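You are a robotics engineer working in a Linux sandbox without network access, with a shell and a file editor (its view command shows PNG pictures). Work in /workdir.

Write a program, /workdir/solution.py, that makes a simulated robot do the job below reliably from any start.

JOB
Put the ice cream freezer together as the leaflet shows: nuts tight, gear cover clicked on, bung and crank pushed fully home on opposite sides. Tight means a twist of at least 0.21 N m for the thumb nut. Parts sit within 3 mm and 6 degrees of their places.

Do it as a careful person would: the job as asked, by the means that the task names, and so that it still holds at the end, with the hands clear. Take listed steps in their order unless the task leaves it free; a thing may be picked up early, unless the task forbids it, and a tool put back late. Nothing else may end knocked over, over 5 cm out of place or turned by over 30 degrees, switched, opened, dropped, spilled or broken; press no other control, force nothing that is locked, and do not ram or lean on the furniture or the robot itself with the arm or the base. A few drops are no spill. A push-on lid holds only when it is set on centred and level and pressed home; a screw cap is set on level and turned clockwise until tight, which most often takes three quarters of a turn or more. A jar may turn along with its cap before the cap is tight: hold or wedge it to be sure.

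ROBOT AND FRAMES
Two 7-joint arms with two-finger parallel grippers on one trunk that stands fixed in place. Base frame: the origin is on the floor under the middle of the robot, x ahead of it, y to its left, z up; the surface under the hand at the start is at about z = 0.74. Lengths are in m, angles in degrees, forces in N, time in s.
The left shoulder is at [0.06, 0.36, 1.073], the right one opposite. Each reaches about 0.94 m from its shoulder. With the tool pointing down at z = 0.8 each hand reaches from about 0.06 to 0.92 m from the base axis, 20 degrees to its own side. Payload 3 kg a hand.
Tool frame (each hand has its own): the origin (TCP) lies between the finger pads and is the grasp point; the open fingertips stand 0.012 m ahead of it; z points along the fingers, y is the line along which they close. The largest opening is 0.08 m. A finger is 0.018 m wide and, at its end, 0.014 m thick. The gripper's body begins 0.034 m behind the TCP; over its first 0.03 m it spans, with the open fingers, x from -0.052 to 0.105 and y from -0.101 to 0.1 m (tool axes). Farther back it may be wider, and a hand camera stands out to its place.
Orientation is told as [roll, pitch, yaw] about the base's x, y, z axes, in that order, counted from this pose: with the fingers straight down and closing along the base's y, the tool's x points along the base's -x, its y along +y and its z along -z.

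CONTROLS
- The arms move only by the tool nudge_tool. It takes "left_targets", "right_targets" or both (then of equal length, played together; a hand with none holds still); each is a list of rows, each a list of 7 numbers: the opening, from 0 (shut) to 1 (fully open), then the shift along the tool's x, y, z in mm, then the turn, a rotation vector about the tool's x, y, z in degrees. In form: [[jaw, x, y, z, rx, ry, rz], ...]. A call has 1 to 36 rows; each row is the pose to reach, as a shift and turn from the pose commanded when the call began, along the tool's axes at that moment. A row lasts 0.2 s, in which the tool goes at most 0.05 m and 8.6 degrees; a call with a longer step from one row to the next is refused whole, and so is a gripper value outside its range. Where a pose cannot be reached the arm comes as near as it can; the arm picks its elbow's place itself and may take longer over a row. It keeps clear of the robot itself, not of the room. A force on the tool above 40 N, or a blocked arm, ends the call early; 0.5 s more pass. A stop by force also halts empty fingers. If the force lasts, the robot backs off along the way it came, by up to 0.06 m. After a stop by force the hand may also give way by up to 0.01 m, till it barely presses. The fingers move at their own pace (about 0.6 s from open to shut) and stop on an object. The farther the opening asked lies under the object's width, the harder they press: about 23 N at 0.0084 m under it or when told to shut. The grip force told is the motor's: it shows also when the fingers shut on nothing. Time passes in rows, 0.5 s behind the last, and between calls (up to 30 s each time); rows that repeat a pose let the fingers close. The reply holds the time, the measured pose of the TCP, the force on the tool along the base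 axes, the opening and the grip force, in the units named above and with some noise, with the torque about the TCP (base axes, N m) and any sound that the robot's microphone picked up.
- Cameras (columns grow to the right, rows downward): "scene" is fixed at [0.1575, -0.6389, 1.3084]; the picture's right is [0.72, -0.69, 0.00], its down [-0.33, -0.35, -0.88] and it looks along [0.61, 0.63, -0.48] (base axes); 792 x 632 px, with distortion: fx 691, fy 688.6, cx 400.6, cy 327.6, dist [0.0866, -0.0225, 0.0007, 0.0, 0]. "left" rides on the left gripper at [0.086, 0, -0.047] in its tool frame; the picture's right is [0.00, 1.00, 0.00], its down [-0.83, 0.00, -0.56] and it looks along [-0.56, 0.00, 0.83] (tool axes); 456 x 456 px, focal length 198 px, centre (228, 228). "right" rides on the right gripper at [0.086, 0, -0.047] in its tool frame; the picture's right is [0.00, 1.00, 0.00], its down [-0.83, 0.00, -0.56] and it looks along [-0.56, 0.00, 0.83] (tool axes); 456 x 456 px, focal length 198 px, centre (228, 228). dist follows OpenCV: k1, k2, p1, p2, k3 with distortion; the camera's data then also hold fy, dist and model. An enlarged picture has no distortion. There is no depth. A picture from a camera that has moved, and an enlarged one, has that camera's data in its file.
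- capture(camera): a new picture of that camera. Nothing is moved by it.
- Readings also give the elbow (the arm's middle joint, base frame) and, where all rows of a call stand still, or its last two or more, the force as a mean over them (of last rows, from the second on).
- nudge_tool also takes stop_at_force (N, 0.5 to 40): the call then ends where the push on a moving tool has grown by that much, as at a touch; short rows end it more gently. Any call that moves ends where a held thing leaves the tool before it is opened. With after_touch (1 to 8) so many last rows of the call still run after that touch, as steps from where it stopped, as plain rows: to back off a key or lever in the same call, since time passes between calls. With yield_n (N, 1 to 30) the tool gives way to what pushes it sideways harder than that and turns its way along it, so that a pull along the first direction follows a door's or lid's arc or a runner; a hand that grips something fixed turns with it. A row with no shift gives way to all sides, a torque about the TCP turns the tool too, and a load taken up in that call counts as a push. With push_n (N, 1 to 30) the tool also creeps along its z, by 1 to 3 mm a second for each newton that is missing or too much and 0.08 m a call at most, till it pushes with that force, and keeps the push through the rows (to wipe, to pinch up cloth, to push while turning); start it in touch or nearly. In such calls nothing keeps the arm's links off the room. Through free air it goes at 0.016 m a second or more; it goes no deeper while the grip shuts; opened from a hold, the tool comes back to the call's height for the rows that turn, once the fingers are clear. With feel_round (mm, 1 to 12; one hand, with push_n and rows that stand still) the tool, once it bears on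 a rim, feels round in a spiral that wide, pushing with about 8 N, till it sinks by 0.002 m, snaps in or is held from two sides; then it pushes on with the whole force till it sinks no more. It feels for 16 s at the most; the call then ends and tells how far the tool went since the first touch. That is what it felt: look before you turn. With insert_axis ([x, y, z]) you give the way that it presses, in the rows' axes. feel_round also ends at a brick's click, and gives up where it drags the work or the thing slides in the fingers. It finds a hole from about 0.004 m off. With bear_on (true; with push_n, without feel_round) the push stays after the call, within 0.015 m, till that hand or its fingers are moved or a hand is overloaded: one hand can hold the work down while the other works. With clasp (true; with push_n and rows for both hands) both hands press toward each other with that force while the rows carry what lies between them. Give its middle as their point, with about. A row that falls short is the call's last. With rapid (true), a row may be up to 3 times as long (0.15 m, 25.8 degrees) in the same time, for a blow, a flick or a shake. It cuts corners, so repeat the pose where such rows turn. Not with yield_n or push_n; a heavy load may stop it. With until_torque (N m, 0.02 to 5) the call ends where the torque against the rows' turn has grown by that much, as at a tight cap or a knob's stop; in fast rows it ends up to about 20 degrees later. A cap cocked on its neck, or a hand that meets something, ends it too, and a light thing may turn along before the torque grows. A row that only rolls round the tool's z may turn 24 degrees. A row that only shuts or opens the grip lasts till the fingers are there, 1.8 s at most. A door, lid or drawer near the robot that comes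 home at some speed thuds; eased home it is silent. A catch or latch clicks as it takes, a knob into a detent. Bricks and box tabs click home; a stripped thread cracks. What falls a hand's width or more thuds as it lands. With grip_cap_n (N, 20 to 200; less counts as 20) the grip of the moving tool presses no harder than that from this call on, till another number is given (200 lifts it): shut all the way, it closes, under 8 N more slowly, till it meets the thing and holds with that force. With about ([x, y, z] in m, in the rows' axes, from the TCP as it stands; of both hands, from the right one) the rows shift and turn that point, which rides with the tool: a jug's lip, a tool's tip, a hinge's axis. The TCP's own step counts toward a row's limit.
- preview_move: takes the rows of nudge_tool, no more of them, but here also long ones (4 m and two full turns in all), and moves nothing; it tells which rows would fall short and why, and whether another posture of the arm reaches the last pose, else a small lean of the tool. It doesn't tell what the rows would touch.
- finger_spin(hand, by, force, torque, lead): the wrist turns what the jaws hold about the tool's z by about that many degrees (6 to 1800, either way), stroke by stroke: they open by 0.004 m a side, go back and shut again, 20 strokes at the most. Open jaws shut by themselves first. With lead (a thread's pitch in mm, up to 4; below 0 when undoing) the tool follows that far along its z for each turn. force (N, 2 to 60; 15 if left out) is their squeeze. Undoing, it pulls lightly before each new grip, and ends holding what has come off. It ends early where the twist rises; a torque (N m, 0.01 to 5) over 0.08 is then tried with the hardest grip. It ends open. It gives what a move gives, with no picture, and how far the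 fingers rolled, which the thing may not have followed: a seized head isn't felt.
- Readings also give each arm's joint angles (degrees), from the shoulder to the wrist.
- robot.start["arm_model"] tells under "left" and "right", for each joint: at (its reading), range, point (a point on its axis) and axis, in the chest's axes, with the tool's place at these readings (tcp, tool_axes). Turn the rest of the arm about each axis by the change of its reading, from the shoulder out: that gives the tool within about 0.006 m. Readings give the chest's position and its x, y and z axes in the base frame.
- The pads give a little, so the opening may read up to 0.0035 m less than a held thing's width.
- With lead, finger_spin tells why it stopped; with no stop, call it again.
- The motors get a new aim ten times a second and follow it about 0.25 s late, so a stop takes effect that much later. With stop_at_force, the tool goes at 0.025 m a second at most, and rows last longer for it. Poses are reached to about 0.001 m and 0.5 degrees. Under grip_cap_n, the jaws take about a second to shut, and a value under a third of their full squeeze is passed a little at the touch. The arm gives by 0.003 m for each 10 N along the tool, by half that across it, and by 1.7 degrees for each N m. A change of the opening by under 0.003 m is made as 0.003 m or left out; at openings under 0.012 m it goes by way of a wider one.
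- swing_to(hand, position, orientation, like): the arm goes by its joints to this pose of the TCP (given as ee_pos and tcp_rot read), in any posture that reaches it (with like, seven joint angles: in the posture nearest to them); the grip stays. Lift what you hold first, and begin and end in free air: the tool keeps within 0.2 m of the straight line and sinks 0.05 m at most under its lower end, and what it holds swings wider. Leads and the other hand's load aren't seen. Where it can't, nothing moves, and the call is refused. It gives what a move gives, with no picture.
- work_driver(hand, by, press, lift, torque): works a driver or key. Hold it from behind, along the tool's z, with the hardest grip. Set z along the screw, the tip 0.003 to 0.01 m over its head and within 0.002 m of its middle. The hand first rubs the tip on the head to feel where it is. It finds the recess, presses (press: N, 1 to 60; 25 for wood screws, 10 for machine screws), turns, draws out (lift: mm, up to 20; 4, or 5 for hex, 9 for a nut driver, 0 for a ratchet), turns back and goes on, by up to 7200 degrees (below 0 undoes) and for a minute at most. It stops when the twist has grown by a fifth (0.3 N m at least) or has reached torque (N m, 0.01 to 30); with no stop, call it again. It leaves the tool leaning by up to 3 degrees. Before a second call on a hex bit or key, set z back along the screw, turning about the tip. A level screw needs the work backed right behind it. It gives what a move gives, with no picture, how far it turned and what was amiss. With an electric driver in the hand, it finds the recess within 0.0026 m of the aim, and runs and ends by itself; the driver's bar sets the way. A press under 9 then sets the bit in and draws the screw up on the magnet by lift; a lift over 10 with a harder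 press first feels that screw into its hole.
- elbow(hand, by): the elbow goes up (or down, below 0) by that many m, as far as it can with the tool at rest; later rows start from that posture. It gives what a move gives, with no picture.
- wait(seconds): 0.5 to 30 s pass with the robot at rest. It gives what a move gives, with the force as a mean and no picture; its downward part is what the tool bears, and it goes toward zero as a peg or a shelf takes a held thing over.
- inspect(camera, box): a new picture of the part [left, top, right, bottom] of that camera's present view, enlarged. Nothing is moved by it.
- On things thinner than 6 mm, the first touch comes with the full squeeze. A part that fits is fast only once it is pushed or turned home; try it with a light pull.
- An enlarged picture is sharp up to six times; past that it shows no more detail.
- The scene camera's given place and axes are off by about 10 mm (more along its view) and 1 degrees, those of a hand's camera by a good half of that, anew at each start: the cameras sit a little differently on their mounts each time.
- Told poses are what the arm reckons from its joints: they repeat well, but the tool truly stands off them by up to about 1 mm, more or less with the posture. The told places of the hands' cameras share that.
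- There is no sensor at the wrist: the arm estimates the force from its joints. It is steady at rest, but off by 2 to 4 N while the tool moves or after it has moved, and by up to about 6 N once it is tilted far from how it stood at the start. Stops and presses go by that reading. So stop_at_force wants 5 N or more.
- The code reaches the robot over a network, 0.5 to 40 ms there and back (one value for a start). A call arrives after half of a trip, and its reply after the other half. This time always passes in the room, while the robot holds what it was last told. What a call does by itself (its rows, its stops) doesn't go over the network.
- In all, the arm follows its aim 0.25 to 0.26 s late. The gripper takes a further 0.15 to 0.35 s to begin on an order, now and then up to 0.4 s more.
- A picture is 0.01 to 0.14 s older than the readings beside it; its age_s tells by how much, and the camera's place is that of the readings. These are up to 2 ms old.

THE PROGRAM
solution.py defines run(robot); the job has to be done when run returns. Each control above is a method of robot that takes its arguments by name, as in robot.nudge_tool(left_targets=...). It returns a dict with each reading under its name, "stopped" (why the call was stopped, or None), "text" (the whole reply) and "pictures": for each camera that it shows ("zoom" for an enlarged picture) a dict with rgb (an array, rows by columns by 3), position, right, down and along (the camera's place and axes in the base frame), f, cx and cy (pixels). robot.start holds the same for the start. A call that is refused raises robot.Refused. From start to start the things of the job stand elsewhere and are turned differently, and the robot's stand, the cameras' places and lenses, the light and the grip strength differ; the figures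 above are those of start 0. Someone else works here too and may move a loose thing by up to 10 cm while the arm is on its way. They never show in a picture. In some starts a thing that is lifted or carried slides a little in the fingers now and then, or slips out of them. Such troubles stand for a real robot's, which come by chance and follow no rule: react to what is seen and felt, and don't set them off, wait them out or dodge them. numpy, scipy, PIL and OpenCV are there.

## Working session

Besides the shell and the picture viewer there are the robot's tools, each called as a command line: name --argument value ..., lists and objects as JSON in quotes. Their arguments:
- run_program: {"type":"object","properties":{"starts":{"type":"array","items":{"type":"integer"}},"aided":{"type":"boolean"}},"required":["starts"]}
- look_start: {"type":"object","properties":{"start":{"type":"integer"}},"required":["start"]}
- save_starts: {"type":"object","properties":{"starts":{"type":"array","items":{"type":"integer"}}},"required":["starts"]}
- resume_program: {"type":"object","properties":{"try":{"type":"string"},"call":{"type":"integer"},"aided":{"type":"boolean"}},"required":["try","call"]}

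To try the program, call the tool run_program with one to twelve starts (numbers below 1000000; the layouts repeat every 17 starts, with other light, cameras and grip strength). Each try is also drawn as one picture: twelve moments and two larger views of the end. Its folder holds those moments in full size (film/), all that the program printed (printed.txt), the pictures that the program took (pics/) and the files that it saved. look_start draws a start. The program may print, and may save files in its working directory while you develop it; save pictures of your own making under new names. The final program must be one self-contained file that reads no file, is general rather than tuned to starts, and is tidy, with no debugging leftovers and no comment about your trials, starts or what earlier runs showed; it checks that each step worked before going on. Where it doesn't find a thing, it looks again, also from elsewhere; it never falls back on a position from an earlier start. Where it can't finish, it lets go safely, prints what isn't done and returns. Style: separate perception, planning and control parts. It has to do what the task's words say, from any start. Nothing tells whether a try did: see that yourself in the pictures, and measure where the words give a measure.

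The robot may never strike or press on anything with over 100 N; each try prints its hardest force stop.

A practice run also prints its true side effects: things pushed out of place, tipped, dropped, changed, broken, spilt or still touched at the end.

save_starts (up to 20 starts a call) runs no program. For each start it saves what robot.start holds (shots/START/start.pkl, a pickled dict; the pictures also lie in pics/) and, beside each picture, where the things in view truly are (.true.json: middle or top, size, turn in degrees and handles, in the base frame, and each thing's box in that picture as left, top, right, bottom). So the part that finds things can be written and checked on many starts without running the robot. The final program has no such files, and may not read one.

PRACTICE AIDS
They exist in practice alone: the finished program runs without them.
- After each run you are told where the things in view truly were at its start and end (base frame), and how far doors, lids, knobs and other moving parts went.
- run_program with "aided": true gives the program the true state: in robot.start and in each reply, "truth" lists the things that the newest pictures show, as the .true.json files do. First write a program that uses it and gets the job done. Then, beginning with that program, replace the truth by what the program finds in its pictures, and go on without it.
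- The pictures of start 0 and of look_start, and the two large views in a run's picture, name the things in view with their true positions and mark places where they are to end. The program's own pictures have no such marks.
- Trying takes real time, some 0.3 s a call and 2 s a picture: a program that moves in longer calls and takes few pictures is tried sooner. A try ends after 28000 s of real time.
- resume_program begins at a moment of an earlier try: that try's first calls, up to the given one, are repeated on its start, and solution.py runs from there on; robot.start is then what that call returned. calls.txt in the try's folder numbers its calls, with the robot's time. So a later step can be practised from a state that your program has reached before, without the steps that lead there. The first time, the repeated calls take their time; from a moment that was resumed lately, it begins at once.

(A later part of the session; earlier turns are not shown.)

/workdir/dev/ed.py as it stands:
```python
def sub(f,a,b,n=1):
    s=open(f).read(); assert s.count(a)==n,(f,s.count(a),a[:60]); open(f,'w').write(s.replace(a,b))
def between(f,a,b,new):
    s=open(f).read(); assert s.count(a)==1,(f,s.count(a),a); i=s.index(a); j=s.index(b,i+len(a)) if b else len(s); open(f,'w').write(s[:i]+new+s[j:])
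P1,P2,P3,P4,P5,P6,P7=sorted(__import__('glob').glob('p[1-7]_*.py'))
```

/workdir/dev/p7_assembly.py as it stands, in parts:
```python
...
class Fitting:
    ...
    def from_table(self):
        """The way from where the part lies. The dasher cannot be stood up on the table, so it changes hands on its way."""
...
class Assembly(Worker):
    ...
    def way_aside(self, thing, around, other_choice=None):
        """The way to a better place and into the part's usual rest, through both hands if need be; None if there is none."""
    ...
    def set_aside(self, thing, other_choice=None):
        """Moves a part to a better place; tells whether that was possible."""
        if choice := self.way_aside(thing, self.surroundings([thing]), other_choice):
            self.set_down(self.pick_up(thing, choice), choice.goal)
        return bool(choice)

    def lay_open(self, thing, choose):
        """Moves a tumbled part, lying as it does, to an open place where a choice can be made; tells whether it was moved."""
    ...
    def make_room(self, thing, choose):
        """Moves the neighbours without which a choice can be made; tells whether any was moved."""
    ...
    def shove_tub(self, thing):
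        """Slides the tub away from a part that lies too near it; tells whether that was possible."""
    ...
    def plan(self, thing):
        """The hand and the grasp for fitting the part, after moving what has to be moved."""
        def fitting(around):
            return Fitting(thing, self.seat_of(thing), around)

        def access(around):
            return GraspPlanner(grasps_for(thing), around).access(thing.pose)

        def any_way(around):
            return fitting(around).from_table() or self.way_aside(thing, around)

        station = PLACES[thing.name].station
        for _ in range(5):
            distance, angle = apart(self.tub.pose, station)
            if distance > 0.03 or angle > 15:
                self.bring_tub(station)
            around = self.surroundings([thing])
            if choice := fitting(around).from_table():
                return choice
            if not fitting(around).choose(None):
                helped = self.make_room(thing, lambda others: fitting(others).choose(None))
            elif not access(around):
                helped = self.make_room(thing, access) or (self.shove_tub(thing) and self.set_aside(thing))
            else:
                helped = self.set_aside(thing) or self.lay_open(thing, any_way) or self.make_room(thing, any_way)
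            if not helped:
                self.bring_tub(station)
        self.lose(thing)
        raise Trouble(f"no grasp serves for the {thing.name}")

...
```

```bash
cd /workdir/dev; export OMP_NUM_THREADS=1; python3 - <<'E'
from ed import *
sub(P7,'''            return fitting(around).from_table() or self.way_aside(thing, around)

''','''            return fitting(around).from_table() or self.way_aside(thing, around)

        def move_it():
            return self.set_aside(thing) or self.lay_open(thing, any_way)

''')
sub(P7,"(self.shove_tub(thing) and self.set_aside(thing))","(self.shove_tub(thing) and move_it())")
sub(P7,"helped = self.set_aside(thing) or self.lay_open(thing, any_way) or self.make_room(thing, any_way)","helped = move_it() or self.make_room(thing, any_way)")
E
(timeout 550 python3 mock2.py 8/second_nut/1/10 10/first_nut/1/11 11/second_nut/1/12 2/gear/1/7 > /tmp/m_a.txt 2>&1 &) ; timeout 550 python3 mock2.py 6/second_nut/1/9 12/second_nut/1/13 14/first_nut/1/14 > /tmp/m_b.txt 2>&1; sleep 20; cut -c1-400 /tmp/m_a.txt /tmp/m_b.txt; cat x.py; cat build.py; cat harness.py
```

```text
8/second nut/1/10 [ 630 -128  754] rot [-92  90   0] grasps 12: ok calls 58 19s
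    second/r HANDOVER right A [ 660 -150 1100] rot [ -90   60 -165] B [ 660 -141 1104] rot [  45  -30 -165] (down 630,-160) second/r
10/first nut/1/11 [602 201 754] rot [33 90  0] grasps 12: ok calls 57 12s
    first/r HANDOVER right A [ 660 -150 1100] rot [ -90   60 -165] B [ 660 -141 1104] rot [  45  -30 -165] (down 710,300) first/l
11/second nut/1/12 [645 -73 754] rot [85 90  0] grasps 12: ok calls 93 49s
    tub/l second/r (down 778,-134) second/r HANDOVER right A [ 660 -150 1100] rot [ 62 -57  39] B [ 659 -138 1101] rot [  47  -29 -173] (down 650,-120) tub/l second/r
2/gear/1/7 [643 467 762] rot [180  47 102] grasps 13: ok calls 50 29s
    gear/l HANDOVER left A [ 660  240 1100] rot [-90 -75   0] B [ 663  222 1110] rot [60 15  0] (down 770,-180) gear/r
6/second nut/1/9 [649 -91 754] rot [82 90  0] grasps 12: ok calls 90 59s
    tub/l second/r (down 757,-155) second/r HANDOVER right A [ 660 -150 1100] rot [ -90   60 -165] B [ 660 -141 1104] rot [  45  -30 -165] (down 770,340) tub/l second/l
12/second nut/1/13 [ 589 -118  754] rot [-87  90   0] grasps 12: ok calls 57 19s
    second/r HANDOVER right A [ 660 -150 1100] rot [ 62 -57  39] B [ 659 -138 1101] rot [  47  -29 -173] (down 590,-160) second/r
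14/first nut/1/14 [595 197 754] rot [-83  90   0] grasps 12: ok calls 69 47s
    first/l (down 681,305) first/l HANDOVER left A [ 580  240 1100] rot [-44 -69 -44] B [ 581  228 1102] rot [46 14  4] (down 750,-160) first/r
def experiment(j):
    j.build()
import sys,glob,base64,pickle,os
os.chdir(os.path.dirname(os.path.abspath(__file__)))
src=''.join(open(f).read() for f in sorted(glob.glob('p[0-9]_*.py')))
if len(sys.argv)>1:
    st=''
    if len(sys.argv)>2:
        b=open(f'../runs/{sys.argv[2]}/ck_{sys.argv[3]}.pkl','rb').read(); d=pickle.loads(b); d['n']+=int(sys.argv[4]) if len(sys.argv)>4 else 0; b=pickle.dumps(d); st=base64.b64encode(b).decode(); print('resume',sys.argv[2],'call',pickle.loads(b)['n'])
    src+=open('harness.py').read()+f'\nSTATE={st!r}\n'+open(sys.argv[1]).read()
compile(src,'s','exec'); open('../solution.py','w').write(src)


# ---- development harness (not part of the final program) ----
import pickle, time, base64, traceback, re
class Tap:
    def __init__(s, robot, n0): s.r=robot; s.n=n0; s.start=robot.start; s.Refused=robot.Refused; s.truth={}; s.log=open('log.txt','w'); s.clock=0
    def __getattr__(s, name):
        def f(**k):
            t=time.time()
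            try: r=getattr(s.r,name)(**k)
            finally: s.n+=1
            s.clock=r.get('clock',s.clock)
            for x in r.get('truth') or []: s.truth[x['name']+(str(sum('nut' in y['name'] and y['centre'][1]>x['centre'][1] for y in r['truth'])) if 'nut' in x['name'] else '')]=x
            if name not in('inspect','capture','preview_move'):
                h=k.get('hand') or ('left' if 'left_targets' in k else 'right'); rows=k.get(h+'_targets',[])
                rest=' | '.join(l for l in r['text'].split('\n') if l and not l.startswith(('left_','right_','chest','clock','left joints allow','right joints allow','stopped')))
                print(s.n,name,h,len(rows),np.round(rows[-1],1).tolist() if rows else '',{a:b for a,b in k.items() if 'targets' not in a},'->',r[h+'_ee_pos'],r[h+'_tcp_rot'],'F',r[h+'_contact_force'],'J',np.round(r[h+'_joint angles'][:3]).astype(int).tolist(),'gap',r[h+'_finger_gap'],round(r[h+'_grip_force']),'t',s.clock,(r['stopped'] or '').replace('; the commanded pose is now the measured one','').replace('the force on the tool changed by as much as was asked','FORCE'),rest,(lambda o:('OTHER',r[o+'_ee_pos'],r[o+'_contact_force']) if np.linalg.norm(r[o+'_contact_force'])>6 else '')('left' if h=='right' else 'right'),'%.1fs'%(time.time()-t),file=s.log,flush=True)
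            return r
        return f
JOB=None; SHOTS=[]
def say(*a): print('##',f'[{JOB.rig.robot.n}]',*a,file=JOB.rig.robot.log,flush=True)
def state_of(job):
    sc=job.scene; nm=lambda c: getattr(c,'side',None) or getattr(c,'name',None)
    return dict(things={n:(t.local,nm(t.carrier)) for n,t in sc.things.items()},mounts=sc.mounts,tc=sc.table_colours,op={s:h.opening for s,h in job.hands.items()},held={s:h.held_width for s,h in job.hands.items()},
        n=job.rig.robot.n,reading={k:v for k,v in job.rig.reading.items() if k not in('pictures',)},to_do=job.to_do,seen={t.name:p for t,p in job.last_seen.items()},picked={t.name:(p,nm(c)) for t,(p,c) in job.picked_from.items()},bracing=nm(job.bracing))
def checkpoint(name):
    pickle.dump(state_of(JOB),open(f'ck_{name}.pkl','wb')); say('checkpoint',name)
def restore(job,st):
    sc=job.scene; by=lambda c: job.hands.get(c) or sc.things.get(c)
    for n,(l,c) in st['things'].items(): sc[n].local=l; sc[n].carrier=by(c)
    sc.mounts=st['mounts']; sc.table_colours=st['tc']
    for s,h in job.hands.items(): h.opening=st['op'][s]; h.held_width=st.get('held',{}).get(s,0)
    sc['frame'].landmark='frame' not in st['to_do']; job.to_do=list(st.get('to_do',job.to_do)); job.last_seen={sc[n]:p if p.ndim==2 else pose(p) for n,p in st.get('seen',{}).items()}; job.picked_from={sc[n]:(p,by(c)) for n,(p,c) in st.get('picked',{}).items()}; job.bracing=by(st.get('bracing'))
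    if 'left_ee_pos' not in job.rig.reading: job.rig.reading=st['reading']
def fmt(T): return 'None' if T is None else '%s rot %s'%(np.round(T[:3,3]/MM,1),np.round(Rotation.from_matrix(T[:3,:3]).as_euler('xyz',degrees=True),1))
def overlay(sc,view,things,k=1):
    im=cv2.resize(view.rgb,None,fx=k,fy=k,interpolation=cv2.INTER_CUBIC).copy()
    for t in things:
        if not t.known: continue
        w=sc.pose_in(view,t); P=sc.edge_points(view,t,w)[0]
        for u in sc.project(view,apply(w,P)): cv2.circle(im,tuple(int(x) for x in ((u+.5)*k-.5)*16),14*k,(255,0,255),-1,cv2.LINE_AA,4)
    return im
NV=[0]
def dump(views,things,tag):
    for v in views:
        NV[0]+=1; im=overlay(JOB.scene,v,things); cv2.putText(im,f'{NV[0]} {tag}',(3,14),0,.5,(255,255,0),1)
        cv2.imwrite(f'v{NV[0]:03d}.jpg',im[...,::-1],[1,90])
_vi=View.__init__
def _init(s,p,st): _vi(s,p,st); s.picture=p
View.__init__=_init
def wrap_method(cls,name,before=None,after=None):
    raw=cls.__dict__[name]; static=isinstance(raw,staticmethod); f=raw.__func__ if static else raw
    def g(*a,**k):
        if before: before(*a,**k)
        r=f(*a,**k)
        if after: after(r,*a,**k)
        return r
    setattr(cls,name,staticmethod(g) if static else g)
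LAST=[None]
wrap_method(Scene,'agreement',after=lambda r,*a:LAST.__setitem__(0,r))
def _shown(r,s,thing,views):
    print('#  agree',thing.name,np.round(LAST[0],2),'' if r else 'NO',getattr(thing.carrier,'side',None) or getattr(thing.carrier,'name',''),fmt(thing.local),'v%d'%(NV[0]+1),file=JOB.rig.robot.log,flush=True); dump(views[-3:],[thing],thing.name)
wrap_method(Scene,'shows',after=_shown)
def _found(r,s,thing,views,*a):
    say('find',thing.name,len(views),fmt(thing.local),np.round(s.agreement(thing,views),2) if r else '')
    if JOB.last_seen: dump(views[-2:],[thing],'find '+thing.name)
wrap_method(Scene,'find',after=_found)
def truth(*names):
    for k,t in JOB.rig.robot.truth.items():
        if any(n in k for n in names): say('TRUTH',k,t['centre'],t['yaw'],t['tilt'],t['foot_top_z'])
def _trouble(s,*a):
    Exception.__init__(s,*a); say('TROUBLE',*a,[f'{f.name}' for f in traceback.extract_stack()[:-1] if f.name not in('g','<module>','run','experiment','build','persist')][-5:]); print(JOB.rig.robot.n,JOB.to_do[:1],*a)
Trouble.__init__=_trouble
wrap_method(Assembly,'fit',before=lambda s,t:(checkpoint(t.name.replace(' ','')+'_%d'%s.rig.robot.n)),after=lambda r,s,t:(say('DONE',t.name,fmt(t.local),'short %.1f'%(s.short(t)/MM),'clicks',s.rig.clicks),truth('tub',t.kind)))
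wrap_method(Worker,'recover',before=lambda s:checkpoint('recover_%d'%s.rig.robot.n))
wrap_method(Worker,'grip',before=lambda s,h,t,g:say('grip',t.name,h.side,fmt(t.pose@g.tool)))
wrap_method(Worker,'set_down',before=lambda s,h,w,c=None:say('set_down',s.load_of(h).name,fmt(w)))
wrap_method(Worker,'let_go',before=lambda s,h,o,c=None,*a,**k:c and say('release',s.load_of(h).name,fmt(inverse(s.seat_of(s.load_of(h)))@s.load_of(h).pose)))
wrap_method(Hand,'stir',before=lambda h,w,r:say('FEEL',JOB.load_of(h).name,fmt(inverse(JOB.seat_of(JOB.load_of(h)))@JOB.load_of(h).pose)))
wrap_method(Assembly,'holds_fast',after=lambda r,h:say('holds_fast',r))
def _ident(r,s,thing,views,place):
    say('identify',thing.name,np.round(place/MM),fmt(thing.local),'tumbled' if r and thing.tumbled else '')
    keep(f'id_{JOB.rig.robot.n}',views,thing=thing.name,place=place)
def keep(name,views,**k):
    pickle.dump(dict(state=state_of(JOB),views=[({a:b for a,b in v.picture.items()},v.stance.side,v.stance.tools,v.stance.gaps,id(v.stance)) for v in views],**k),open(f'views_{name}.pkl','wb'))
wrap_method(Scene,'identify',after=_ident)
wrap_method(Scene,'suspects',after=lambda r,s,t,v,near:(say('suspects',t.name,np.round(np.array(r)/MM).tolist(),'near',np.round(near/MM)),keep(f'su_{JOB.rig.robot.n}',v,thing=t.name,near=near)))
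wrap_method(Worker,'take_over',before=lambda s,g,t,c:say('take_over',t.name,g.side,'A',fmt(c.giver.goal@c.giver.grasp.tool@DOWN),'B',fmt(c.giver.goal@c.grasp.tool@DOWN)))
def run(robot):
    global JOB
    np.set_printoptions(suppress=True,linewidth=200)
    st=pickle.loads(base64.b64decode(STATE)) if STATE else None
    JOB=Assembly(Tap(robot,st['n'] if st else 0)); t=time.time()
    if st:
        restore(JOB,st); d=[np.linalg.norm(np.subtract(JOB.rig.reading[h+'_ee_pos'],st['reading'][h+'_ee_pos'])) for h in SIDES]
        say('replay off by',np.round(np.array(d)/MM,1))
        if max(d)>.006 and not globals().get('LOOSE'): print('DIVERGED'); return
    try: experiment(JOB); print('ALL DONE')
    except Exception as e: print('STOP',JOB.rig.robot.n,repr(e),[f'{f.name}:{f.lineno}' for f in traceback.extract_tb(e.__traceback__)][2:]); say(traceback.format_exc())
    finally:
        if not JOB.to_do or st is None: JOB.withdraw()
    say('real s',round(time.time()-t))
def go_on(j,tries=8):
    while j.to_do:
        j.rig.clicks=0; j.persist(j.fit,j.scene[j.to_do[0]],tries=tries); j.to_do.pop(0)
```

```bash
cd /workdir/dev; mkdir -p old/v46; cp p[1-7]_*.py old/v46/; printf 'def experiment(j):\n    go_on(j,4)\n' > y.py; python3 build.py y.py 045_start81 secondnut_440
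```

```text
resume 045_start81 call 440
```

resume_program --try "045_start81" --call 440

```text
start 81: the program ran to its end; ended at 1510 s after 340 calls; force stops 0; side effects: none; picture: runs/046_start81/film.png
truly, at the start (base frame, m): wooden freezer tub middle [0.787, 0.097, 0.839], turned -79.0 degrees; cream can middle [0.802, 0.298, 0.81], turned -99.0 degrees; dasher middle [0.822, 0.452, 0.841], turned -75.0 degrees; can lid middle [0.642, 0.351, 0.754], turned -72.0 degrees; gear frame middle [0.667, -0.161, 0.755], turned -98.0 degrees; drive gear middle [0.634, 0.474, 0.751], turned -91.0 degrees; freezer crank middle [0.628, -0.272, 0.752], turned -73.0 degrees; wooden bung middle [0.557, 0.244, 0.75], turned -108.0 degrees; gear cover middle [0.78, -0.322, 0.761], turned -15.0 degrees; thumb nut middle [0.605, 0.116, 0.747], turned -9.0 degrees; thumb nut middle [0.577, 0.002, 0.747], turned 3.0 degrees; dasher block middle [0.822, 0.452, 0.751], turned -75.0 degrees
truly, at the end (base frame, m): wooden freezer tub middle [0.674, 0.061, 0.839], turned -134.0 degrees; cream can middle [0.676, 0.064, 0.824], turned -99.0 degrees; dasher middle [0.676, 0.064, 0.855], turned -135.0 degrees; can lid middle [0.676, 0.064, 0.9], turned -67.0 degrees; gear frame middle [0.652, 0.039, 0.933], turned -135.0 degrees; drive gear middle [0.677, 0.065, 0.939], turned -136.0 degrees; freezer crank middle [0.584, -0.031, 0.903], turned -135.0 degrees; wooden bung middle [0.753, 0.142, 0.845], turned -134.0 degrees; gear cover middle [0.676, 0.063, 0.956], turned -14.0 degrees; thumb nut middle [0.602, 0.136, 0.935], turned 146.0 degrees; thumb nut middle [0.751, -0.009, 0.935], turned 175.0 degrees
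480 ['second nut'] the load slipped out of the left hand
481 ['second nut'] the second nut is not where it should be
503 ['second nut'] the load slipped out of the left hand
504 ['second nut'] the second nut is not where it should be
ALL DONE
```

```bash
cd /workdir/dev; grep '^##' ../runs/046_start81/log.txt | cut -c1-220 | head -70; ls ../runs | tail -3
```

```text
## [440] replay off by [0.6 0.3]
## [440] checkpoint secondnut_440
## [444] suspects second nut [[528.0, 214.0], [532.0, 714.0]] near [610. 221.]
## [449] identify second nut [528. 214.] [534.  218.1 753.5] rot [178.4  89.4   1.4] tumbled
## [449] grip second nut right [523.9 217.5 757.2] rot [180.  -15.6   3. ]
## [460] set_down second nut [583.  260.7 753.5] rot [178.4  89.4   1.4]
## [467] grip second nut left [576.9 260.4 756.2] rot [-180.   -44.4 -176.9]
## [479] take_over second nut left A [ 580.  240. 1100.] rot [ 90.  75. 180.] B [ 581.1  231.8 1104.1] rot [45. 15. -0.]
## [480] TROUBLE the load slipped out of the left hand ['pick_up', 'take_over', 'travel', 'follow', 'play']
## [480] checkpoint recover_480
## [481] TROUBLE the second nut is not where it should be ['_run_module_as_main', '_run_code', 'go_on', 'recover', 'lose']
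## [484] checkpoint secondnut_484
## [488] suspects second nut [[660.0, 286.0], [644.0, 254.0]] near [604. 282.]
## [493] identify second nut [660. 286.] [658.1 284.1 755. ] rot [-179.9    0.2 -162. ] tumbled
## [493] grip second nut left [658.1 284.1 754. ] rot [-180.     0.2  168. ]
## [502] take_over second nut left A [ 660.  240. 1100.] rot [-90.  45.  15.] B [ 663.6  226.5 1100. ] rot [ 90. -30.  15.]
## [503] TROUBLE the load slipped out of the left hand ['pick_up', 'take_over', 'travel', 'follow', 'play']
## [503] checkpoint recover_503
## [504] TROUBLE the second nut is not where it should be ['_run_module_as_main', '_run_code', 'go_on', 'recover', 'lose']
## [506] checkpoint secondnut_506
## [510] suspects second nut [[652.0, 282.0], [532.0, 714.0]] near [658. 274.]
## [515] identify second nut [652. 282.] [649.6 282.6 755.5] rot [-179.9    0.9 -165.2] tumbled
## [515] grip second nut left [649.6 282.6 754.5] rot [-179.9    0.9 -165.2]
## [524] take_over second nut left A [ 660.  240. 1100.] rot [-90.  45.  15.] B [ 663.6  226.5 1100. ] rot [ 90. -60.  15.]
## [536] set_down second nut [ 730. -180.  740.] rot [   0.     0.  -165.2]
## [543] grip second nut right [ 729.4 -178.6  755. ] rot [180.   -0.  -45.2]
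## [564] release second nut [ 0.2 -0.1  6.5] rot [  0.2   0.1 -30. ]
## [587] holds_fast False
## [606] holds_fast False
## [624] holds_fast False
## [638] holds_fast False
## [656] holds_fast False
## [664] holds_fast True
## [670] DONE second nut [  -0.2 -104.3  187.8] rot [  0.2   0.1 -30. ] short -0.2 clicks 0
## [670] checkpoint gear_670
## [677] grip gear left [633.9 474.2 763. ] rot [-180.    -0.    91.9]
## [695] release gear [0.7 0.1 1.2] rot [  0.2  -0.  -90.1]
## [701] DONE gear [ -2.   -0.4 188. ] rot [ 0.2 -0.  88.5] short 0.0 clicks 0
## [701] checkpoint cover_701
## [701] grip cover right [ 780.  -322.8  782. ] rot [-180.   -0. -135.]
## [719] release cover [-0.8  0.2  1.5] rot [  0.1  -0.3 134.8]
## [731] DONE cover [ -0.9   0.5 195. ] rot [  0.1  -0.3 134.8] short 0.0 clicks 1
## [731] checkpoint crank_731
## [738] grip crank right [ 588. -264.  755.] rot [180.    0.  -72.7]
## [760] release crank [16.  -0.2  0.1] rot [-0.1 -0.1 -0.1]
## [776] DONE crank [105.5   0.2 199. ] rot [-0.1 -0.1  0.7] short 1.3 clicks 0
## [776] checkpoint recover_776
## [780] real s 1171
045_start91
045_start92
046_start81
```

View /workdir/runs/046_start81/film.png

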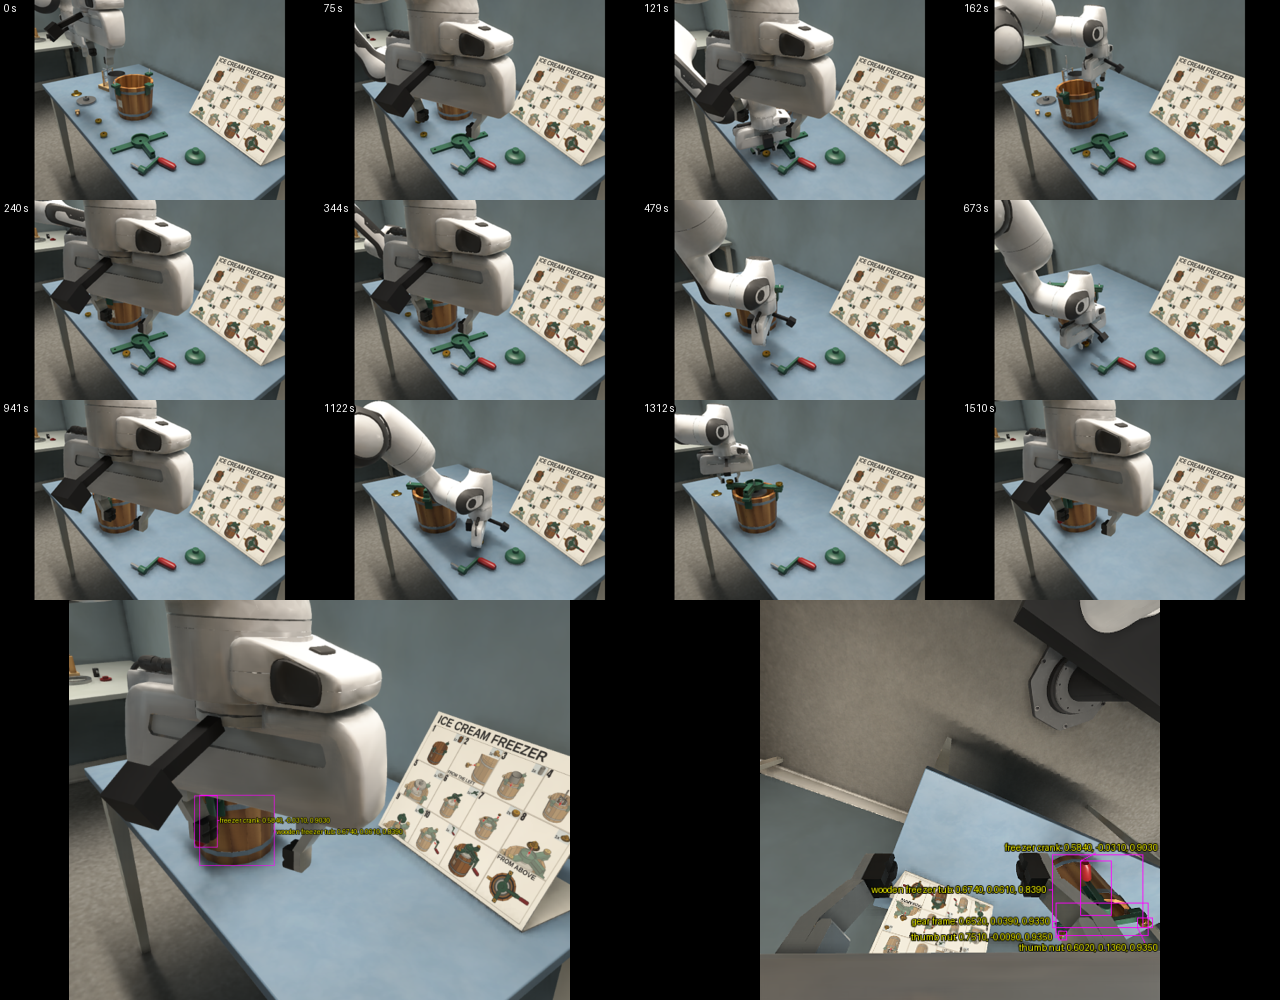

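```bash
cd /workdir/dev; python3 build.py x.py; tail -3 ../solution.py
```

```text
STATE=''
def experiment(j):
    j.build()
```

run_program --starts '[93,94,95,96,97,98,99,100,101,102,103,104]'

```text
start 93: the program ran to its end; ended at 1246 s after 655 calls; force stops 0; side effects: none; picture: runs/047_start93/film.png
truly, at the start (base frame, m): wooden freezer tub middle [0.751, 0.118, 0.839], turned -88.0 degrees; cream can middle [0.815, 0.307, 0.81], turned -95.0 degrees; dasher middle [0.755, 0.465, 0.841], turned -71.0 degrees; can lid middle [0.612, 0.324, 0.754], turned -88.0 degrees; gear frame middle [0.763, -0.119, 0.755], turned -95.0 degrees; drive gear middle [0.615, 0.467, 0.751], turned -78.0 degrees; freezer crank middle [0.672, -0.289, 0.752], turned -108.0 degrees; wooden bung middle [0.586, 0.189, 0.75], turned -67.0 degrees; gear cover middle [0.842, -0.271, 0.761], turned 15.0 degrees; thumb nut middle [0.567, 0.135, 0.747], turned 17.0 degrees; thumb nut middle [0.555, 0.08, 0.747], turned 3.0 degrees; dasher block middle [0.755, 0.465, 0.751], turned -71.0 degrees
truly, at the end (base frame, m): wooden freezer tub middle [0.676, 0.058, 0.839], turned -138.0 degrees; cream can middle [0.679, 0.06, 0.824], turned -97.0 degrees; dasher middle [0.679, 0.06, 0.855], turned -138.0 degrees; can lid middle [0.679, 0.06, 0.9], turned -89.0 degrees; gear frame middle [0.653, 0.036, 0.933], turned -138.0 degrees; drive gear middle [0.68, 0.06, 0.939], turned -46.0 degrees; freezer crank middle [0.58, -0.029, 0.903], turned -139.0 degrees; wooden bung middle [0.759, 0.133, 0.845], turned -138.0 degrees; gear cover middle [0.678, 0.059, 0.956], turned 12.0 degrees; thumb nut middle [0.608, 0.137, 0.935], turned 35.0 degrees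; thumb nut middle [0.748, -0.017, 0.935], turned -8.0 degrees
33 ['bung'] the load slipped out of the right hand
34 ['bung'] the first nut is not where it should be
113 ['bung'] the bung is not where it should be
156 ['bung'] the bung is not where it should be
293 ['lid'] the lid is not where it should be
ALL DONE

start 94: the program ran to its end; ended at 1131 s after 616 calls; force stops 0; side effects: none; picture: runs/047_start94/film.png
truly, at the start (base frame, m): wooden freezer tub middle [0.805, 0.082, 0.839], turned -97.0 degrees; cream can middle [0.951, 0.278, 0.81], turned -92.0 degrees; dasher middle [0.778, 0.322, 0.841], turned -83.0 degrees; can lid middle [0.649, 0.325, 0.754], turned -96.0 degrees; gear frame middle [0.775, -0.149, 0.755], turned -90.0 degrees; drive gear middle [0.57, 0.434, 0.751], turned -92.0 degrees; freezer crank middle [0.709, -0.24, 0.752], turned -63.0 degrees; wooden bung middle [0.561, 0.25, 0.75], turned -100.0 degrees; gear cover middle [0.839, -0.3, 0.761], turned 3.0 degrees; thumb nut middle [0.558, 0.128, 0.747], turned -11.0 degrees; thumb nut middle [0.614, 0.124, 0.747], turned 11.0 degrees
truly, at the end (base frame, m): wooden freezer tub middle [0.674, 0.059, 0.839], turned -135.0 degrees; cream can middle [0.677, 0.061, 0.824], turned -91.0 degrees; dasher middle [0.677, 0.06, 0.855], turned -136.0 degrees; can lid middle [0.677, 0.06, 0.9], turned -97.0 degrees; gear frame middle [0.652, 0.037, 0.933], turned -135.0 degrees; freezer crank middle [0.583, -0.032, 0.903], turned -135.0 degrees; wooden bung middle [0.754, 0.138, 0.845], turned -135.0 degrees; gear cover middle [0.677, 0.061, 0.956], turned 2.0 degrees; thumb nut middle [0.603, 0.135, 0.935], turned 3.0 degrees; thumb nut middle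 [0.749, -0.013, 0.935], turned 7.0 degrees
49 ['bung'] the can does not sit well in the hand
ALL DONE

start 95: the program ran to its end; ended at 1346 s after 685 calls; force stops 0; side effects: none; picture: runs/047_start95/film.png
truly, at the start (base frame, m): wooden freezer tub middle [0.794, 0.096, 0.839], turned -75.0 degrees; cream can middle [0.801, 0.306, 0.81], turned -92.0 degrees; dasher middle [0.784, 0.479, 0.841], turned -116.0 degrees; can lid middle [0.678, 0.329, 0.754], turned -98.0 degrees; gear frame middle [0.749, -0.135, 0.755], turned -89.0 degrees; drive gear middle [0.567, 0.42, 0.751], turned -93.0 degrees; freezer crank middle [0.713, -0.326, 0.752], turned -122.0 degrees; wooden bung middle [0.614, 0.133, 0.75], turned -72.0 degrees; gear cover middle [0.882, -0.268, 0.761], turned -8.0 degrees; thumb nut middle [0.579, 0.184, 0.747], turned -2.0 degrees; thumb nut middle [0.575, 0.062, 0.747], turned -24.0 degrees
truly, at the end (base frame, m): wooden freezer tub middle [0.675, 0.059, 0.839], turned -136.0 degrees; cream can middle [0.677, 0.061, 0.824], turned -93.0 degrees; dasher middle [0.677, 0.061, 0.855], turned -136.0 degrees; can lid middle [0.677, 0.061, 0.9], turned -98.0 degrees; gear frame middle [0.653, 0.036, 0.933], turned -136.0 degrees; drive gear middle [0.677, 0.061, 0.939], turned -136.0 degrees; freezer crank middle [0.583, -0.032, 0.903], turned -136.0 degrees; wooden bung middle [0.755, 0.138, 0.845], turned -136.0 degrees; gear cover middle [0.678, 0.06, 0.956], turned -9.0 degrees; thumb nut middle [0.604, 0.135, 0.935], turned -36.0 degrees; thumb nut middle [0.75, -0.013, 0.935], turned -50.0 degrees
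25 ['bung'] the bung is not where it should be
87 ['bung'] the bung is not where it should be
87 ['bung'] no grasp serves for the bung
127 ['bung'] the load slipped out of the left hand
128 ['bung'] the bung is not where it should be
561 ['gear'] the load slipped out of the left hand
562 ['gear'] the gear is not where it should be
ALL DONE

start 96: the program ran to its end; ended at 1590 s after 822 calls; force stops 1, the hardest at 40 N; side effects: none; picture: runs/047_start96/film.png
truly, at the start (base frame, m): wooden freezer tub middle [0.752, 0.082, 0.839], turned -84.0 degrees; cream can middle [0.775, 0.306, 0.81], turned -105.0 degrees; dasher middle [0.791, 0.455, 0.841], turned -116.0 degrees; can lid middle [0.631, 0.356, 0.754], turned -95.0 degrees; gear frame middle [0.767, -0.137, 0.755], turned -87.0 degrees; drive gear middle [0.631, 0.467, 0.751], turned -81.0 degrees; freezer crank middle [0.694, -0.236, 0.752], turned -113.0 degrees; wooden bung middle [0.559, 0.254, 0.75], turned -93.0 degrees; gear cover middle [0.854, -0.298, 0.761], turned 25.0 degrees; thumb nut middle [0.681, 0.245, 0.747], turned 2.0 degrees; thumb nut middle [0.577, 0.106, 0.747], turned -31.0 degrees; dasher block middle [0.791, 0.455, 0.751], turned -116.0 degrees
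truly, at the end (base frame, m): wooden freezer tub middle [0.675, 0.054, 0.839], turned -135.0 degrees; cream can middle [0.676, 0.056, 0.824], turned -105.0 degrees; can lid middle [0.676, 0.056, 0.9], turned -97.0 degrees; gear frame middle [0.653, 0.032, 0.933], turned -135.0 degrees; freezer crank middle [0.584, -0.038, 0.903], turned -135.0 degrees; gear cover middle [0.677, 0.056, 0.956], turned 25.0 degrees; thumb nut middle [0.603, 0.13, 0.935], turned -67.0 degrees; thumb nut middle [0.75, -0.018, 0.935], turned 43.0 degrees
101 ['bung'] the bung is not where it should be
185 ['bung'] the tub is not where it should be
243 ['bung'] the bung could not be pressed home
271 ['bung'] the bung is not where it should be
286 ['bung'] no hand has room there
360 ['bung'] the bung keeps sliding in the fingers
420 ['can'] the tub is not where it should be
ALL DONE

start 97: the program ran to its end; ended at 908 s after 352 calls; force stops 0; side effects: none; picture: runs/047_start97/film.png
truly, at the start (base frame, m): wooden freezer tub middle [0.788, 0.062, 0.839], turned -85.0 degrees; cream can middle [0.792, 0.278, 0.81], turned -82.0 degrees; dasher middle [0.877, 0.457, 0.841], turned -81.0 degrees; can lid middle [0.656, 0.347, 0.754], turned -91.0 degrees; gear frame middle [0.775, -0.149, 0.755], turned -90.0 degrees; drive gear middle [0.766, 0.49, 0.751], turned -78.0 degrees; freezer crank middle [0.672, -0.167, 0.752], turned -103.0 degrees; wooden bung middle [0.643, 0.228, 0.75], turned -100.0 degrees; gear cover middle [0.823, -0.313, 0.761], turned -12.0 degrees; thumb nut middle [0.62, 0.128, 0.747], turned -3.0 degrees; thumb nut middle [0.59, 0.077, 0.747], turned 32.0 degrees
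truly, at the end (base frame, m): wooden freezer tub middle [0.668, 0.051, 0.84], turned -134.0 degrees; cream can middle [0.9, 0.165, 0.786], turned -137.0 degrees; dasher middle [0.877, 0.457, 0.841], turned -81.0 degrees; can lid middle [0.656, 0.347, 0.754], turned -91.0 degrees; gear frame middle [0.775, -0.149, 0.755], turned -90.0 degrees; drive gear middle [0.766, 0.49, 0.751], turned -78.0 degrees; freezer crank middle [0.672, -0.167, 0.752], turned -103.0 degrees; wooden bung middle [0.746, 0.132, 0.845], turned -134.0 degrees; gear cover middle [0.823, -0.313, 0.761], turned -12.0 degrees; thumb nut middle [0.73, 0.399, 0.747], turned -72.0 degrees; thumb nut middle [0.691, -0.299, 0.747], turned 33.0 degrees
164 ['can'] the load slipped out of the left hand
165 ['can'] the can is not where it should be
204 ['can'] the can is not where it should be
204 ['can'] no grasp serves for the can
223 ['can'] the can is not where it should be
223 ['can'] no grasp serves for the can
241 ['can'] the can is not where it should be
241 ['can'] no grasp serves for the can
260 ['can'] no hand has room there
279 ['can'] the can is not where it should be
279 ['can'] no grasp serves for the can
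298 ['can'] the can is not where it should be
298 ['can'] no grasp serves for the can
318 ['can'] the can is not where it should be
318 ['can'] no grasp serves for the can
350 ['can'] the can was not found
STOP 350 Trouble('the can was not found') ['build:2212', 'persist:2087', 'g:2669', 'fit:2217', 'find_lost:2262', 'search:1950']

start 98: the program ran to its end; ended at 964 s after 519 calls; force stops 0; side effects: none; picture: runs/047_start98/film.png
truly, at the start (base frame, m): wooden freezer tub middle [0.787, 0.097, 0.839], turned -79.0 degrees; cream can middle [0.802, 0.298, 0.81], turned -99.0 degrees; dasher middle [0.822, 0.452, 0.841], turned -75.0 degrees; can lid middle [0.642, 0.351, 0.754], turned -72.0 degrees; gear frame middle [0.667, -0.161, 0.755], turned -98.0 degrees; drive gear middle [0.634, 0.474, 0.751], turned -91.0 degrees; freezer crank middle [0.628, -0.272, 0.752], turned -73.0 degrees; wooden bung middle [0.557, 0.244, 0.75], turned -108.0 degrees; gear cover middle [0.78, -0.322, 0.761], turned -15.0 degrees; thumb nut middle [0.605, 0.116, 0.747], turned -9.0 degrees; thumb nut middle [0.577, 0.002, 0.747], turned 3.0 degrees
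truly, at the end (base frame, m): wooden freezer tub middle [0.673, 0.058, 0.839], turned -135.0 degrees; cream can middle [0.675, 0.06, 0.824], turned -100.0 degrees; can lid middle [0.674, 0.06, 0.9], turned -74.0 degrees; gear frame middle [0.651, 0.036, 0.933], turned -135.0 degrees; drive gear middle [0.674, 0.059, 0.939], turned -134.0 degrees; freezer crank middle [0.581, -0.033, 0.903], turned -135.0 degrees; gear cover middle [0.675, 0.06, 0.956], turned -15.0 degrees; thumb nut middle [0.602, 0.134, 0.935], turned -37.0 degrees; thumb nut middle [0.748, -0.014, 0.935], turned -23.0 degrees
ALL DONE

start 99: the program ran to its end; ended at 1015 s after 559 calls; force stops 0; side effects: none; picture: runs/047_start99/film.png
truly, at the start (base frame, m): wooden freezer tub middle [0.792, 0.074, 0.839], turned -102.0 degrees; cream can middle [0.818, 0.277, 0.81], turned -95.0 degrees; dasher middle [0.839, 0.441, 0.841], turned -96.0 degrees; can lid middle [0.685, 0.32, 0.754], turned -75.0 degrees; gear frame middle [0.775, -0.149, 0.755], turned -90.0 degrees; drive gear middle [0.621, 0.459, 0.751], turned -113.0 degrees; freezer crank middle [0.628, -0.245, 0.752], turned -64.0 degrees; wooden bung middle [0.568, 0.257, 0.75], turned -78.0 degrees; gear cover middle [0.869, -0.308, 0.761], turned -8.0 degrees; thumb nut middle [0.569, 0.148, 0.747], turned 3.0 degrees; thumb nut middle [0.611, 0.053, 0.747], turned 26.0 degrees
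truly, at the end (base frame, m): wooden freezer tub middle [0.675, 0.058, 0.839], turned -134.0 degrees; cream can middle [0.677, 0.06, 0.824], turned -93.0 degrees; dasher middle [0.677, 0.06, 0.855], turned -134.0 degrees; can lid middle [0.676, 0.061, 0.9], turned -76.0 degrees; gear frame middle [0.652, 0.035, 0.933], turned -134.0 degrees; drive gear middle [0.676, 0.06, 0.939], turned -133.0 degrees; freezer crank middle [0.585, -0.036, 0.903], turned -134.0 degrees; wooden bung middle [0.753, 0.139, 0.845], turned -134.0 degrees; gear cover middle [0.676, 0.06, 0.956], turned -6.0 degrees; thumb nut middle [0.602, 0.132, 0.935], turned -17.0 degrees; thumb nut middle [0.752, -0.012, 0.935], turned 31.0 degrees
137 ['can'] the can is not where it should be
ALL DONE

start 100: the program ran to its end; ended at 999 s after 531 calls; force stops 0; side effects: none; picture: runs/047_start100/film.png
truly, at the start (base frame, m): wooden freezer tub middle [0.786, 0.077, 0.839], turned -85.0 degrees; cream can middle [0.847, 0.308, 0.81], turned -94.0 degrees; dasher middle [0.863, 0.454, 0.841], turned -60.0 degrees; can lid middle [0.669, 0.331, 0.754], turned -98.0 degrees; gear frame middle [0.791, -0.142, 0.755], turned -90.0 degrees; drive gear middle [0.651, 0.435, 0.751], turned -94.0 degrees; freezer crank middle [0.712, -0.317, 0.752], turned -61.0 degrees; wooden bung middle [0.561, 0.14, 0.75], turned -67.0 degrees; gear cover middle [0.857, -0.311, 0.761], turned 15.0 degrees; thumb nut middle [0.624, 0.139, 0.747], turned -6.0 degrees; thumb nut middle [0.594, 0.05, 0.747], turned -15.0 degrees
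truly, at the end (base frame, m): wooden freezer tub middle [0.677, 0.057, 0.839], turned -134.0 degrees; cream can middle [0.678, 0.059, 0.824], turned -109.0 degrees; can lid middle [0.678, 0.059, 0.9], turned -97.0 degrees; gear frame middle [0.655, 0.035, 0.933], turned -134.0 degrees; freezer crank middle [0.586, -0.036, 0.903], turned -134.0 degrees; wooden bung middle [0.756, 0.137, 0.845], turned -134.0 degrees; gear cover middle [0.678, 0.06, 0.956], turned 16.0 degrees; thumb nut middle [0.605, 0.132, 0.935], turned -1.0 degrees; thumb nut middle [0.753, -0.014, 0.935], turned -45.0 degrees
48 ['bung'] the second nut is not where it should be
ALL DONE

start 101: the program ran to its end; ended at 1276 s after 691 calls; force stops 0; side effects: none; picture: runs/047_start101/film.png
truly, at the start (base frame, m): wooden freezer tub middle [0.801, 0.073, 0.839], turned -95.0 degrees; cream can middle [0.818, 0.307, 0.81], turned -102.0 degrees; dasher middle [0.776, 0.457, 0.841], turned -74.0 degrees; can lid middle [0.682, 0.309, 0.754], turned -87.0 degrees; gear frame middle [0.735, -0.138, 0.755], turned -91.0 degrees; drive gear middle [0.626, 0.473, 0.751], turned -64.0 degrees; freezer crank middle [0.66, -0.313, 0.752], turned -80.0 degrees; wooden bung middle [0.564, 0.263, 0.75], turned -68.0 degrees; gear cover middle [0.898, -0.302, 0.761], turned -4.0 degrees; thumb nut middle [0.606, 0.141, 0.747], turned 19.0 degrees; thumb nut middle [0.605, 0.084, 0.747], turned -35.0 degrees
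truly, at the end (base frame, m): wooden freezer tub middle [0.673, 0.057, 0.839], turned -133.0 degrees; cream can middle [0.676, 0.06, 0.824], turned -100.0 degrees; can lid middle [0.676, 0.059, 0.9], turned -85.0 degrees; gear frame middle [0.652, 0.034, 0.933], turned -133.0 degrees; freezer crank middle [0.585, -0.038, 0.903], turned -133.0 degrees; wooden bung middle [0.751, 0.139, 0.845], turned -133.0 degrees; gear cover middle [0.676, 0.058, 0.956], turned -2.0 degrees; thumb nut middle [0.6, 0.131, 0.935], turned 27.0 degrees; thumb nut middle [0.751, -0.012, 0.935], turned -40.0 degrees
242 ['first nut'] the first nut is not where it should be
557 ['crank'] the crank could not be pressed home
585 ['crank'] the crank is not where it should be
ALL DONE

start 102: the program ran to its end; ended at 969 s after 509 calls; force stops 0; side effects: none; picture: runs/047_start102/film.png
truly, at the start (base frame, m): wooden freezer tub middle [0.77, 0.102, 0.839], turned -94.0 degrees; cream can middle [0.816, 0.296, 0.81], turned -102.0 degrees; dasher middle [0.861, 0.423, 0.841], turned -85.0 degrees; can lid middle [0.674, 0.299, 0.754], turned -87.0 degrees; gear frame middle [0.75, -0.122, 0.755], turned -95.0 degrees; drive gear middle [0.661, 0.439, 0.751], turned -73.0 degrees; freezer crank middle [0.599, -0.276, 0.752], turned -83.0 degrees; wooden bung middle [0.583, 0.291, 0.75], turned -81.0 degrees; gear cover middle [0.788, -0.272, 0.761], turned 33.0 degrees; thumb nut middle [0.577, 0.187, 0.747], turned 31.0 degrees; thumb nut middle [0.595, 0.122, 0.747], turned -29.0 degrees
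truly, at the end (base frame, m): wooden freezer tub middle [0.677, 0.06, 0.839], turned -135.0 degrees; cream can middle [0.68, 0.062, 0.824], turned -102.0 degrees; dasher middle [0.68, 0.061, 0.855], turned -135.0 degrees; can lid middle [0.68, 0.061, 0.9], turned -87.0 degrees; gear frame middle [0.656, 0.038, 0.933], turned -135.0 degrees; drive gear middle [0.68, 0.061, 0.939], turned -46.0 degrees; freezer crank middle [0.586, -0.032, 0.903], turned -135.0 degrees; wooden bung middle [0.757, 0.139, 0.845], turned -135.0 degrees; gear cover middle [0.68, 0.062, 0.956], turned 32.0 degrees; thumb nut middle [0.606, 0.135, 0.935], turned 12.0 degrees; thumb nut middle [0.753, -0.012, 0.935], turned -45.0 degrees
ALL DONE

start 103: the program ran to its end; ended at 955 s after 518 calls; force stops 0; side effects: none; picture: runs/047_start103/film.png
truly, at the start (base frame, m): wooden freezer tub middle [0.806, 0.104, 0.839], turned -84.0 degrees; cream can middle [0.8, 0.302, 0.81], turned -78.0 degrees; dasher middle [0.79, 0.429, 0.841], turned -96.0 degrees; can lid middle [0.666, 0.331, 0.754], turned -91.0 degrees; gear frame middle [0.747, -0.123, 0.755], turned -82.0 degrees; drive gear middle [0.587, 0.436, 0.751], turned -82.0 degrees; freezer crank middle [0.684, -0.297, 0.752], turned -68.0 degrees; wooden bung middle [0.592, 0.221, 0.75], turned -92.0 degrees; gear cover middle [0.838, -0.323, 0.761], turned -13.0 degrees; thumb nut middle [0.595, 0.16, 0.747], turned -4.0 degrees; thumb nut middle [0.584, 0.031, 0.747], turned -2.0 degrees; dasher block middle [0.79, 0.429, 0.751], turned -96.0 degrees
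truly, at the end (base frame, m): wooden freezer tub middle [0.674, 0.058, 0.839], turned -135.0 degrees; cream can middle [0.677, 0.06, 0.824], turned -93.0 degrees; dasher middle [0.677, 0.059, 0.855], turned -134.0 degrees; can lid middle [0.676, 0.06, 0.9], turned -89.0 degrees; gear frame middle [0.653, 0.036, 0.933], turned -135.0 degrees; drive gear middle [0.677, 0.06, 0.939], turned -44.0 degrees; freezer crank middle [0.584, -0.033, 0.903], turned -135.0 degrees; wooden bung middle [0.753, 0.138, 0.845], turned -135.0 degrees; gear cover middle [0.677, 0.061, 0.956], turned -13.0 degrees; thumb nut middle [0.602, 0.133, 0.935], turned -32.0 degrees; thumb nut middle [0.751, -0.013, 0.935], turned -26.0 degrees
182 ['lid'] the lid is not where it should be
ALL DONE

start 104: the program ran to its end; ended at 1174 s after 611 calls; force stops 0; side effects: none; picture: runs/047_start104/film.png
truly, at the start (base frame, m): wooden freezer tub middle [0.811, 0.087, 0.839], turned -97.0 degrees; cream can middle [0.772, 0.303, 0.81], turned -100.0 degrees; dasher middle [0.796, 0.458, 0.841], turned -129.0 degrees; can lid middle [0.61, 0.335, 0.754], turned -72.0 degrees; gear frame middle [0.759, -0.146, 0.755], turned -91.0 degrees; drive gear middle [0.659, 0.486, 0.751], turned -108.0 degrees; freezer crank middle [0.722, -0.274, 0.752], turned -95.0 degrees; wooden bung middle [0.637, 0.233, 0.75], turned -115.0 degrees; gear cover middle [0.852, -0.31, 0.761], turned -12.0 degrees; thumb nut middle [0.563, 0.184, 0.747], turned -26.0 degrees; thumb nut middle [0.643, 0.032, 0.747], turned 0.0 degrees
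truly, at the end (base frame, m): wooden freezer tub middle [0.674, 0.057, 0.839], turned -137.0 degrees; cream can middle [0.677, 0.059, 0.824], turned -102.0 degrees; can lid middle [0.676, 0.059, 0.9], turned -72.0 degrees; gear frame middle [0.651, 0.035, 0.933], turned -137.0 degrees; freezer crank middle [0.579, -0.032, 0.903], turned -137.0 degrees; wooden bung middle [0.756, 0.133, 0.845], turned -137.0 degrees; gear cover middle [0.676, 0.059, 0.956], turned -14.0 degrees; thumb nut middle [0.605, 0.135, 0.935], turned -52.0 degrees; thumb nut middle [0.747, -0.017, 0.935], turned 24.0 degrees
29 ['bung'] the load slipped out of the right hand
30 ['bung'] the first nut is not where it should be
258 ['frame'] the frame is not where it should be
270 ['frame'] the frame is not where it should be
270 ['frame'] no grasp serves for the frame
282 ['frame'] the frame is not where it should be
282 ['frame'] no grasp serves for the frame
ALL DONE
```

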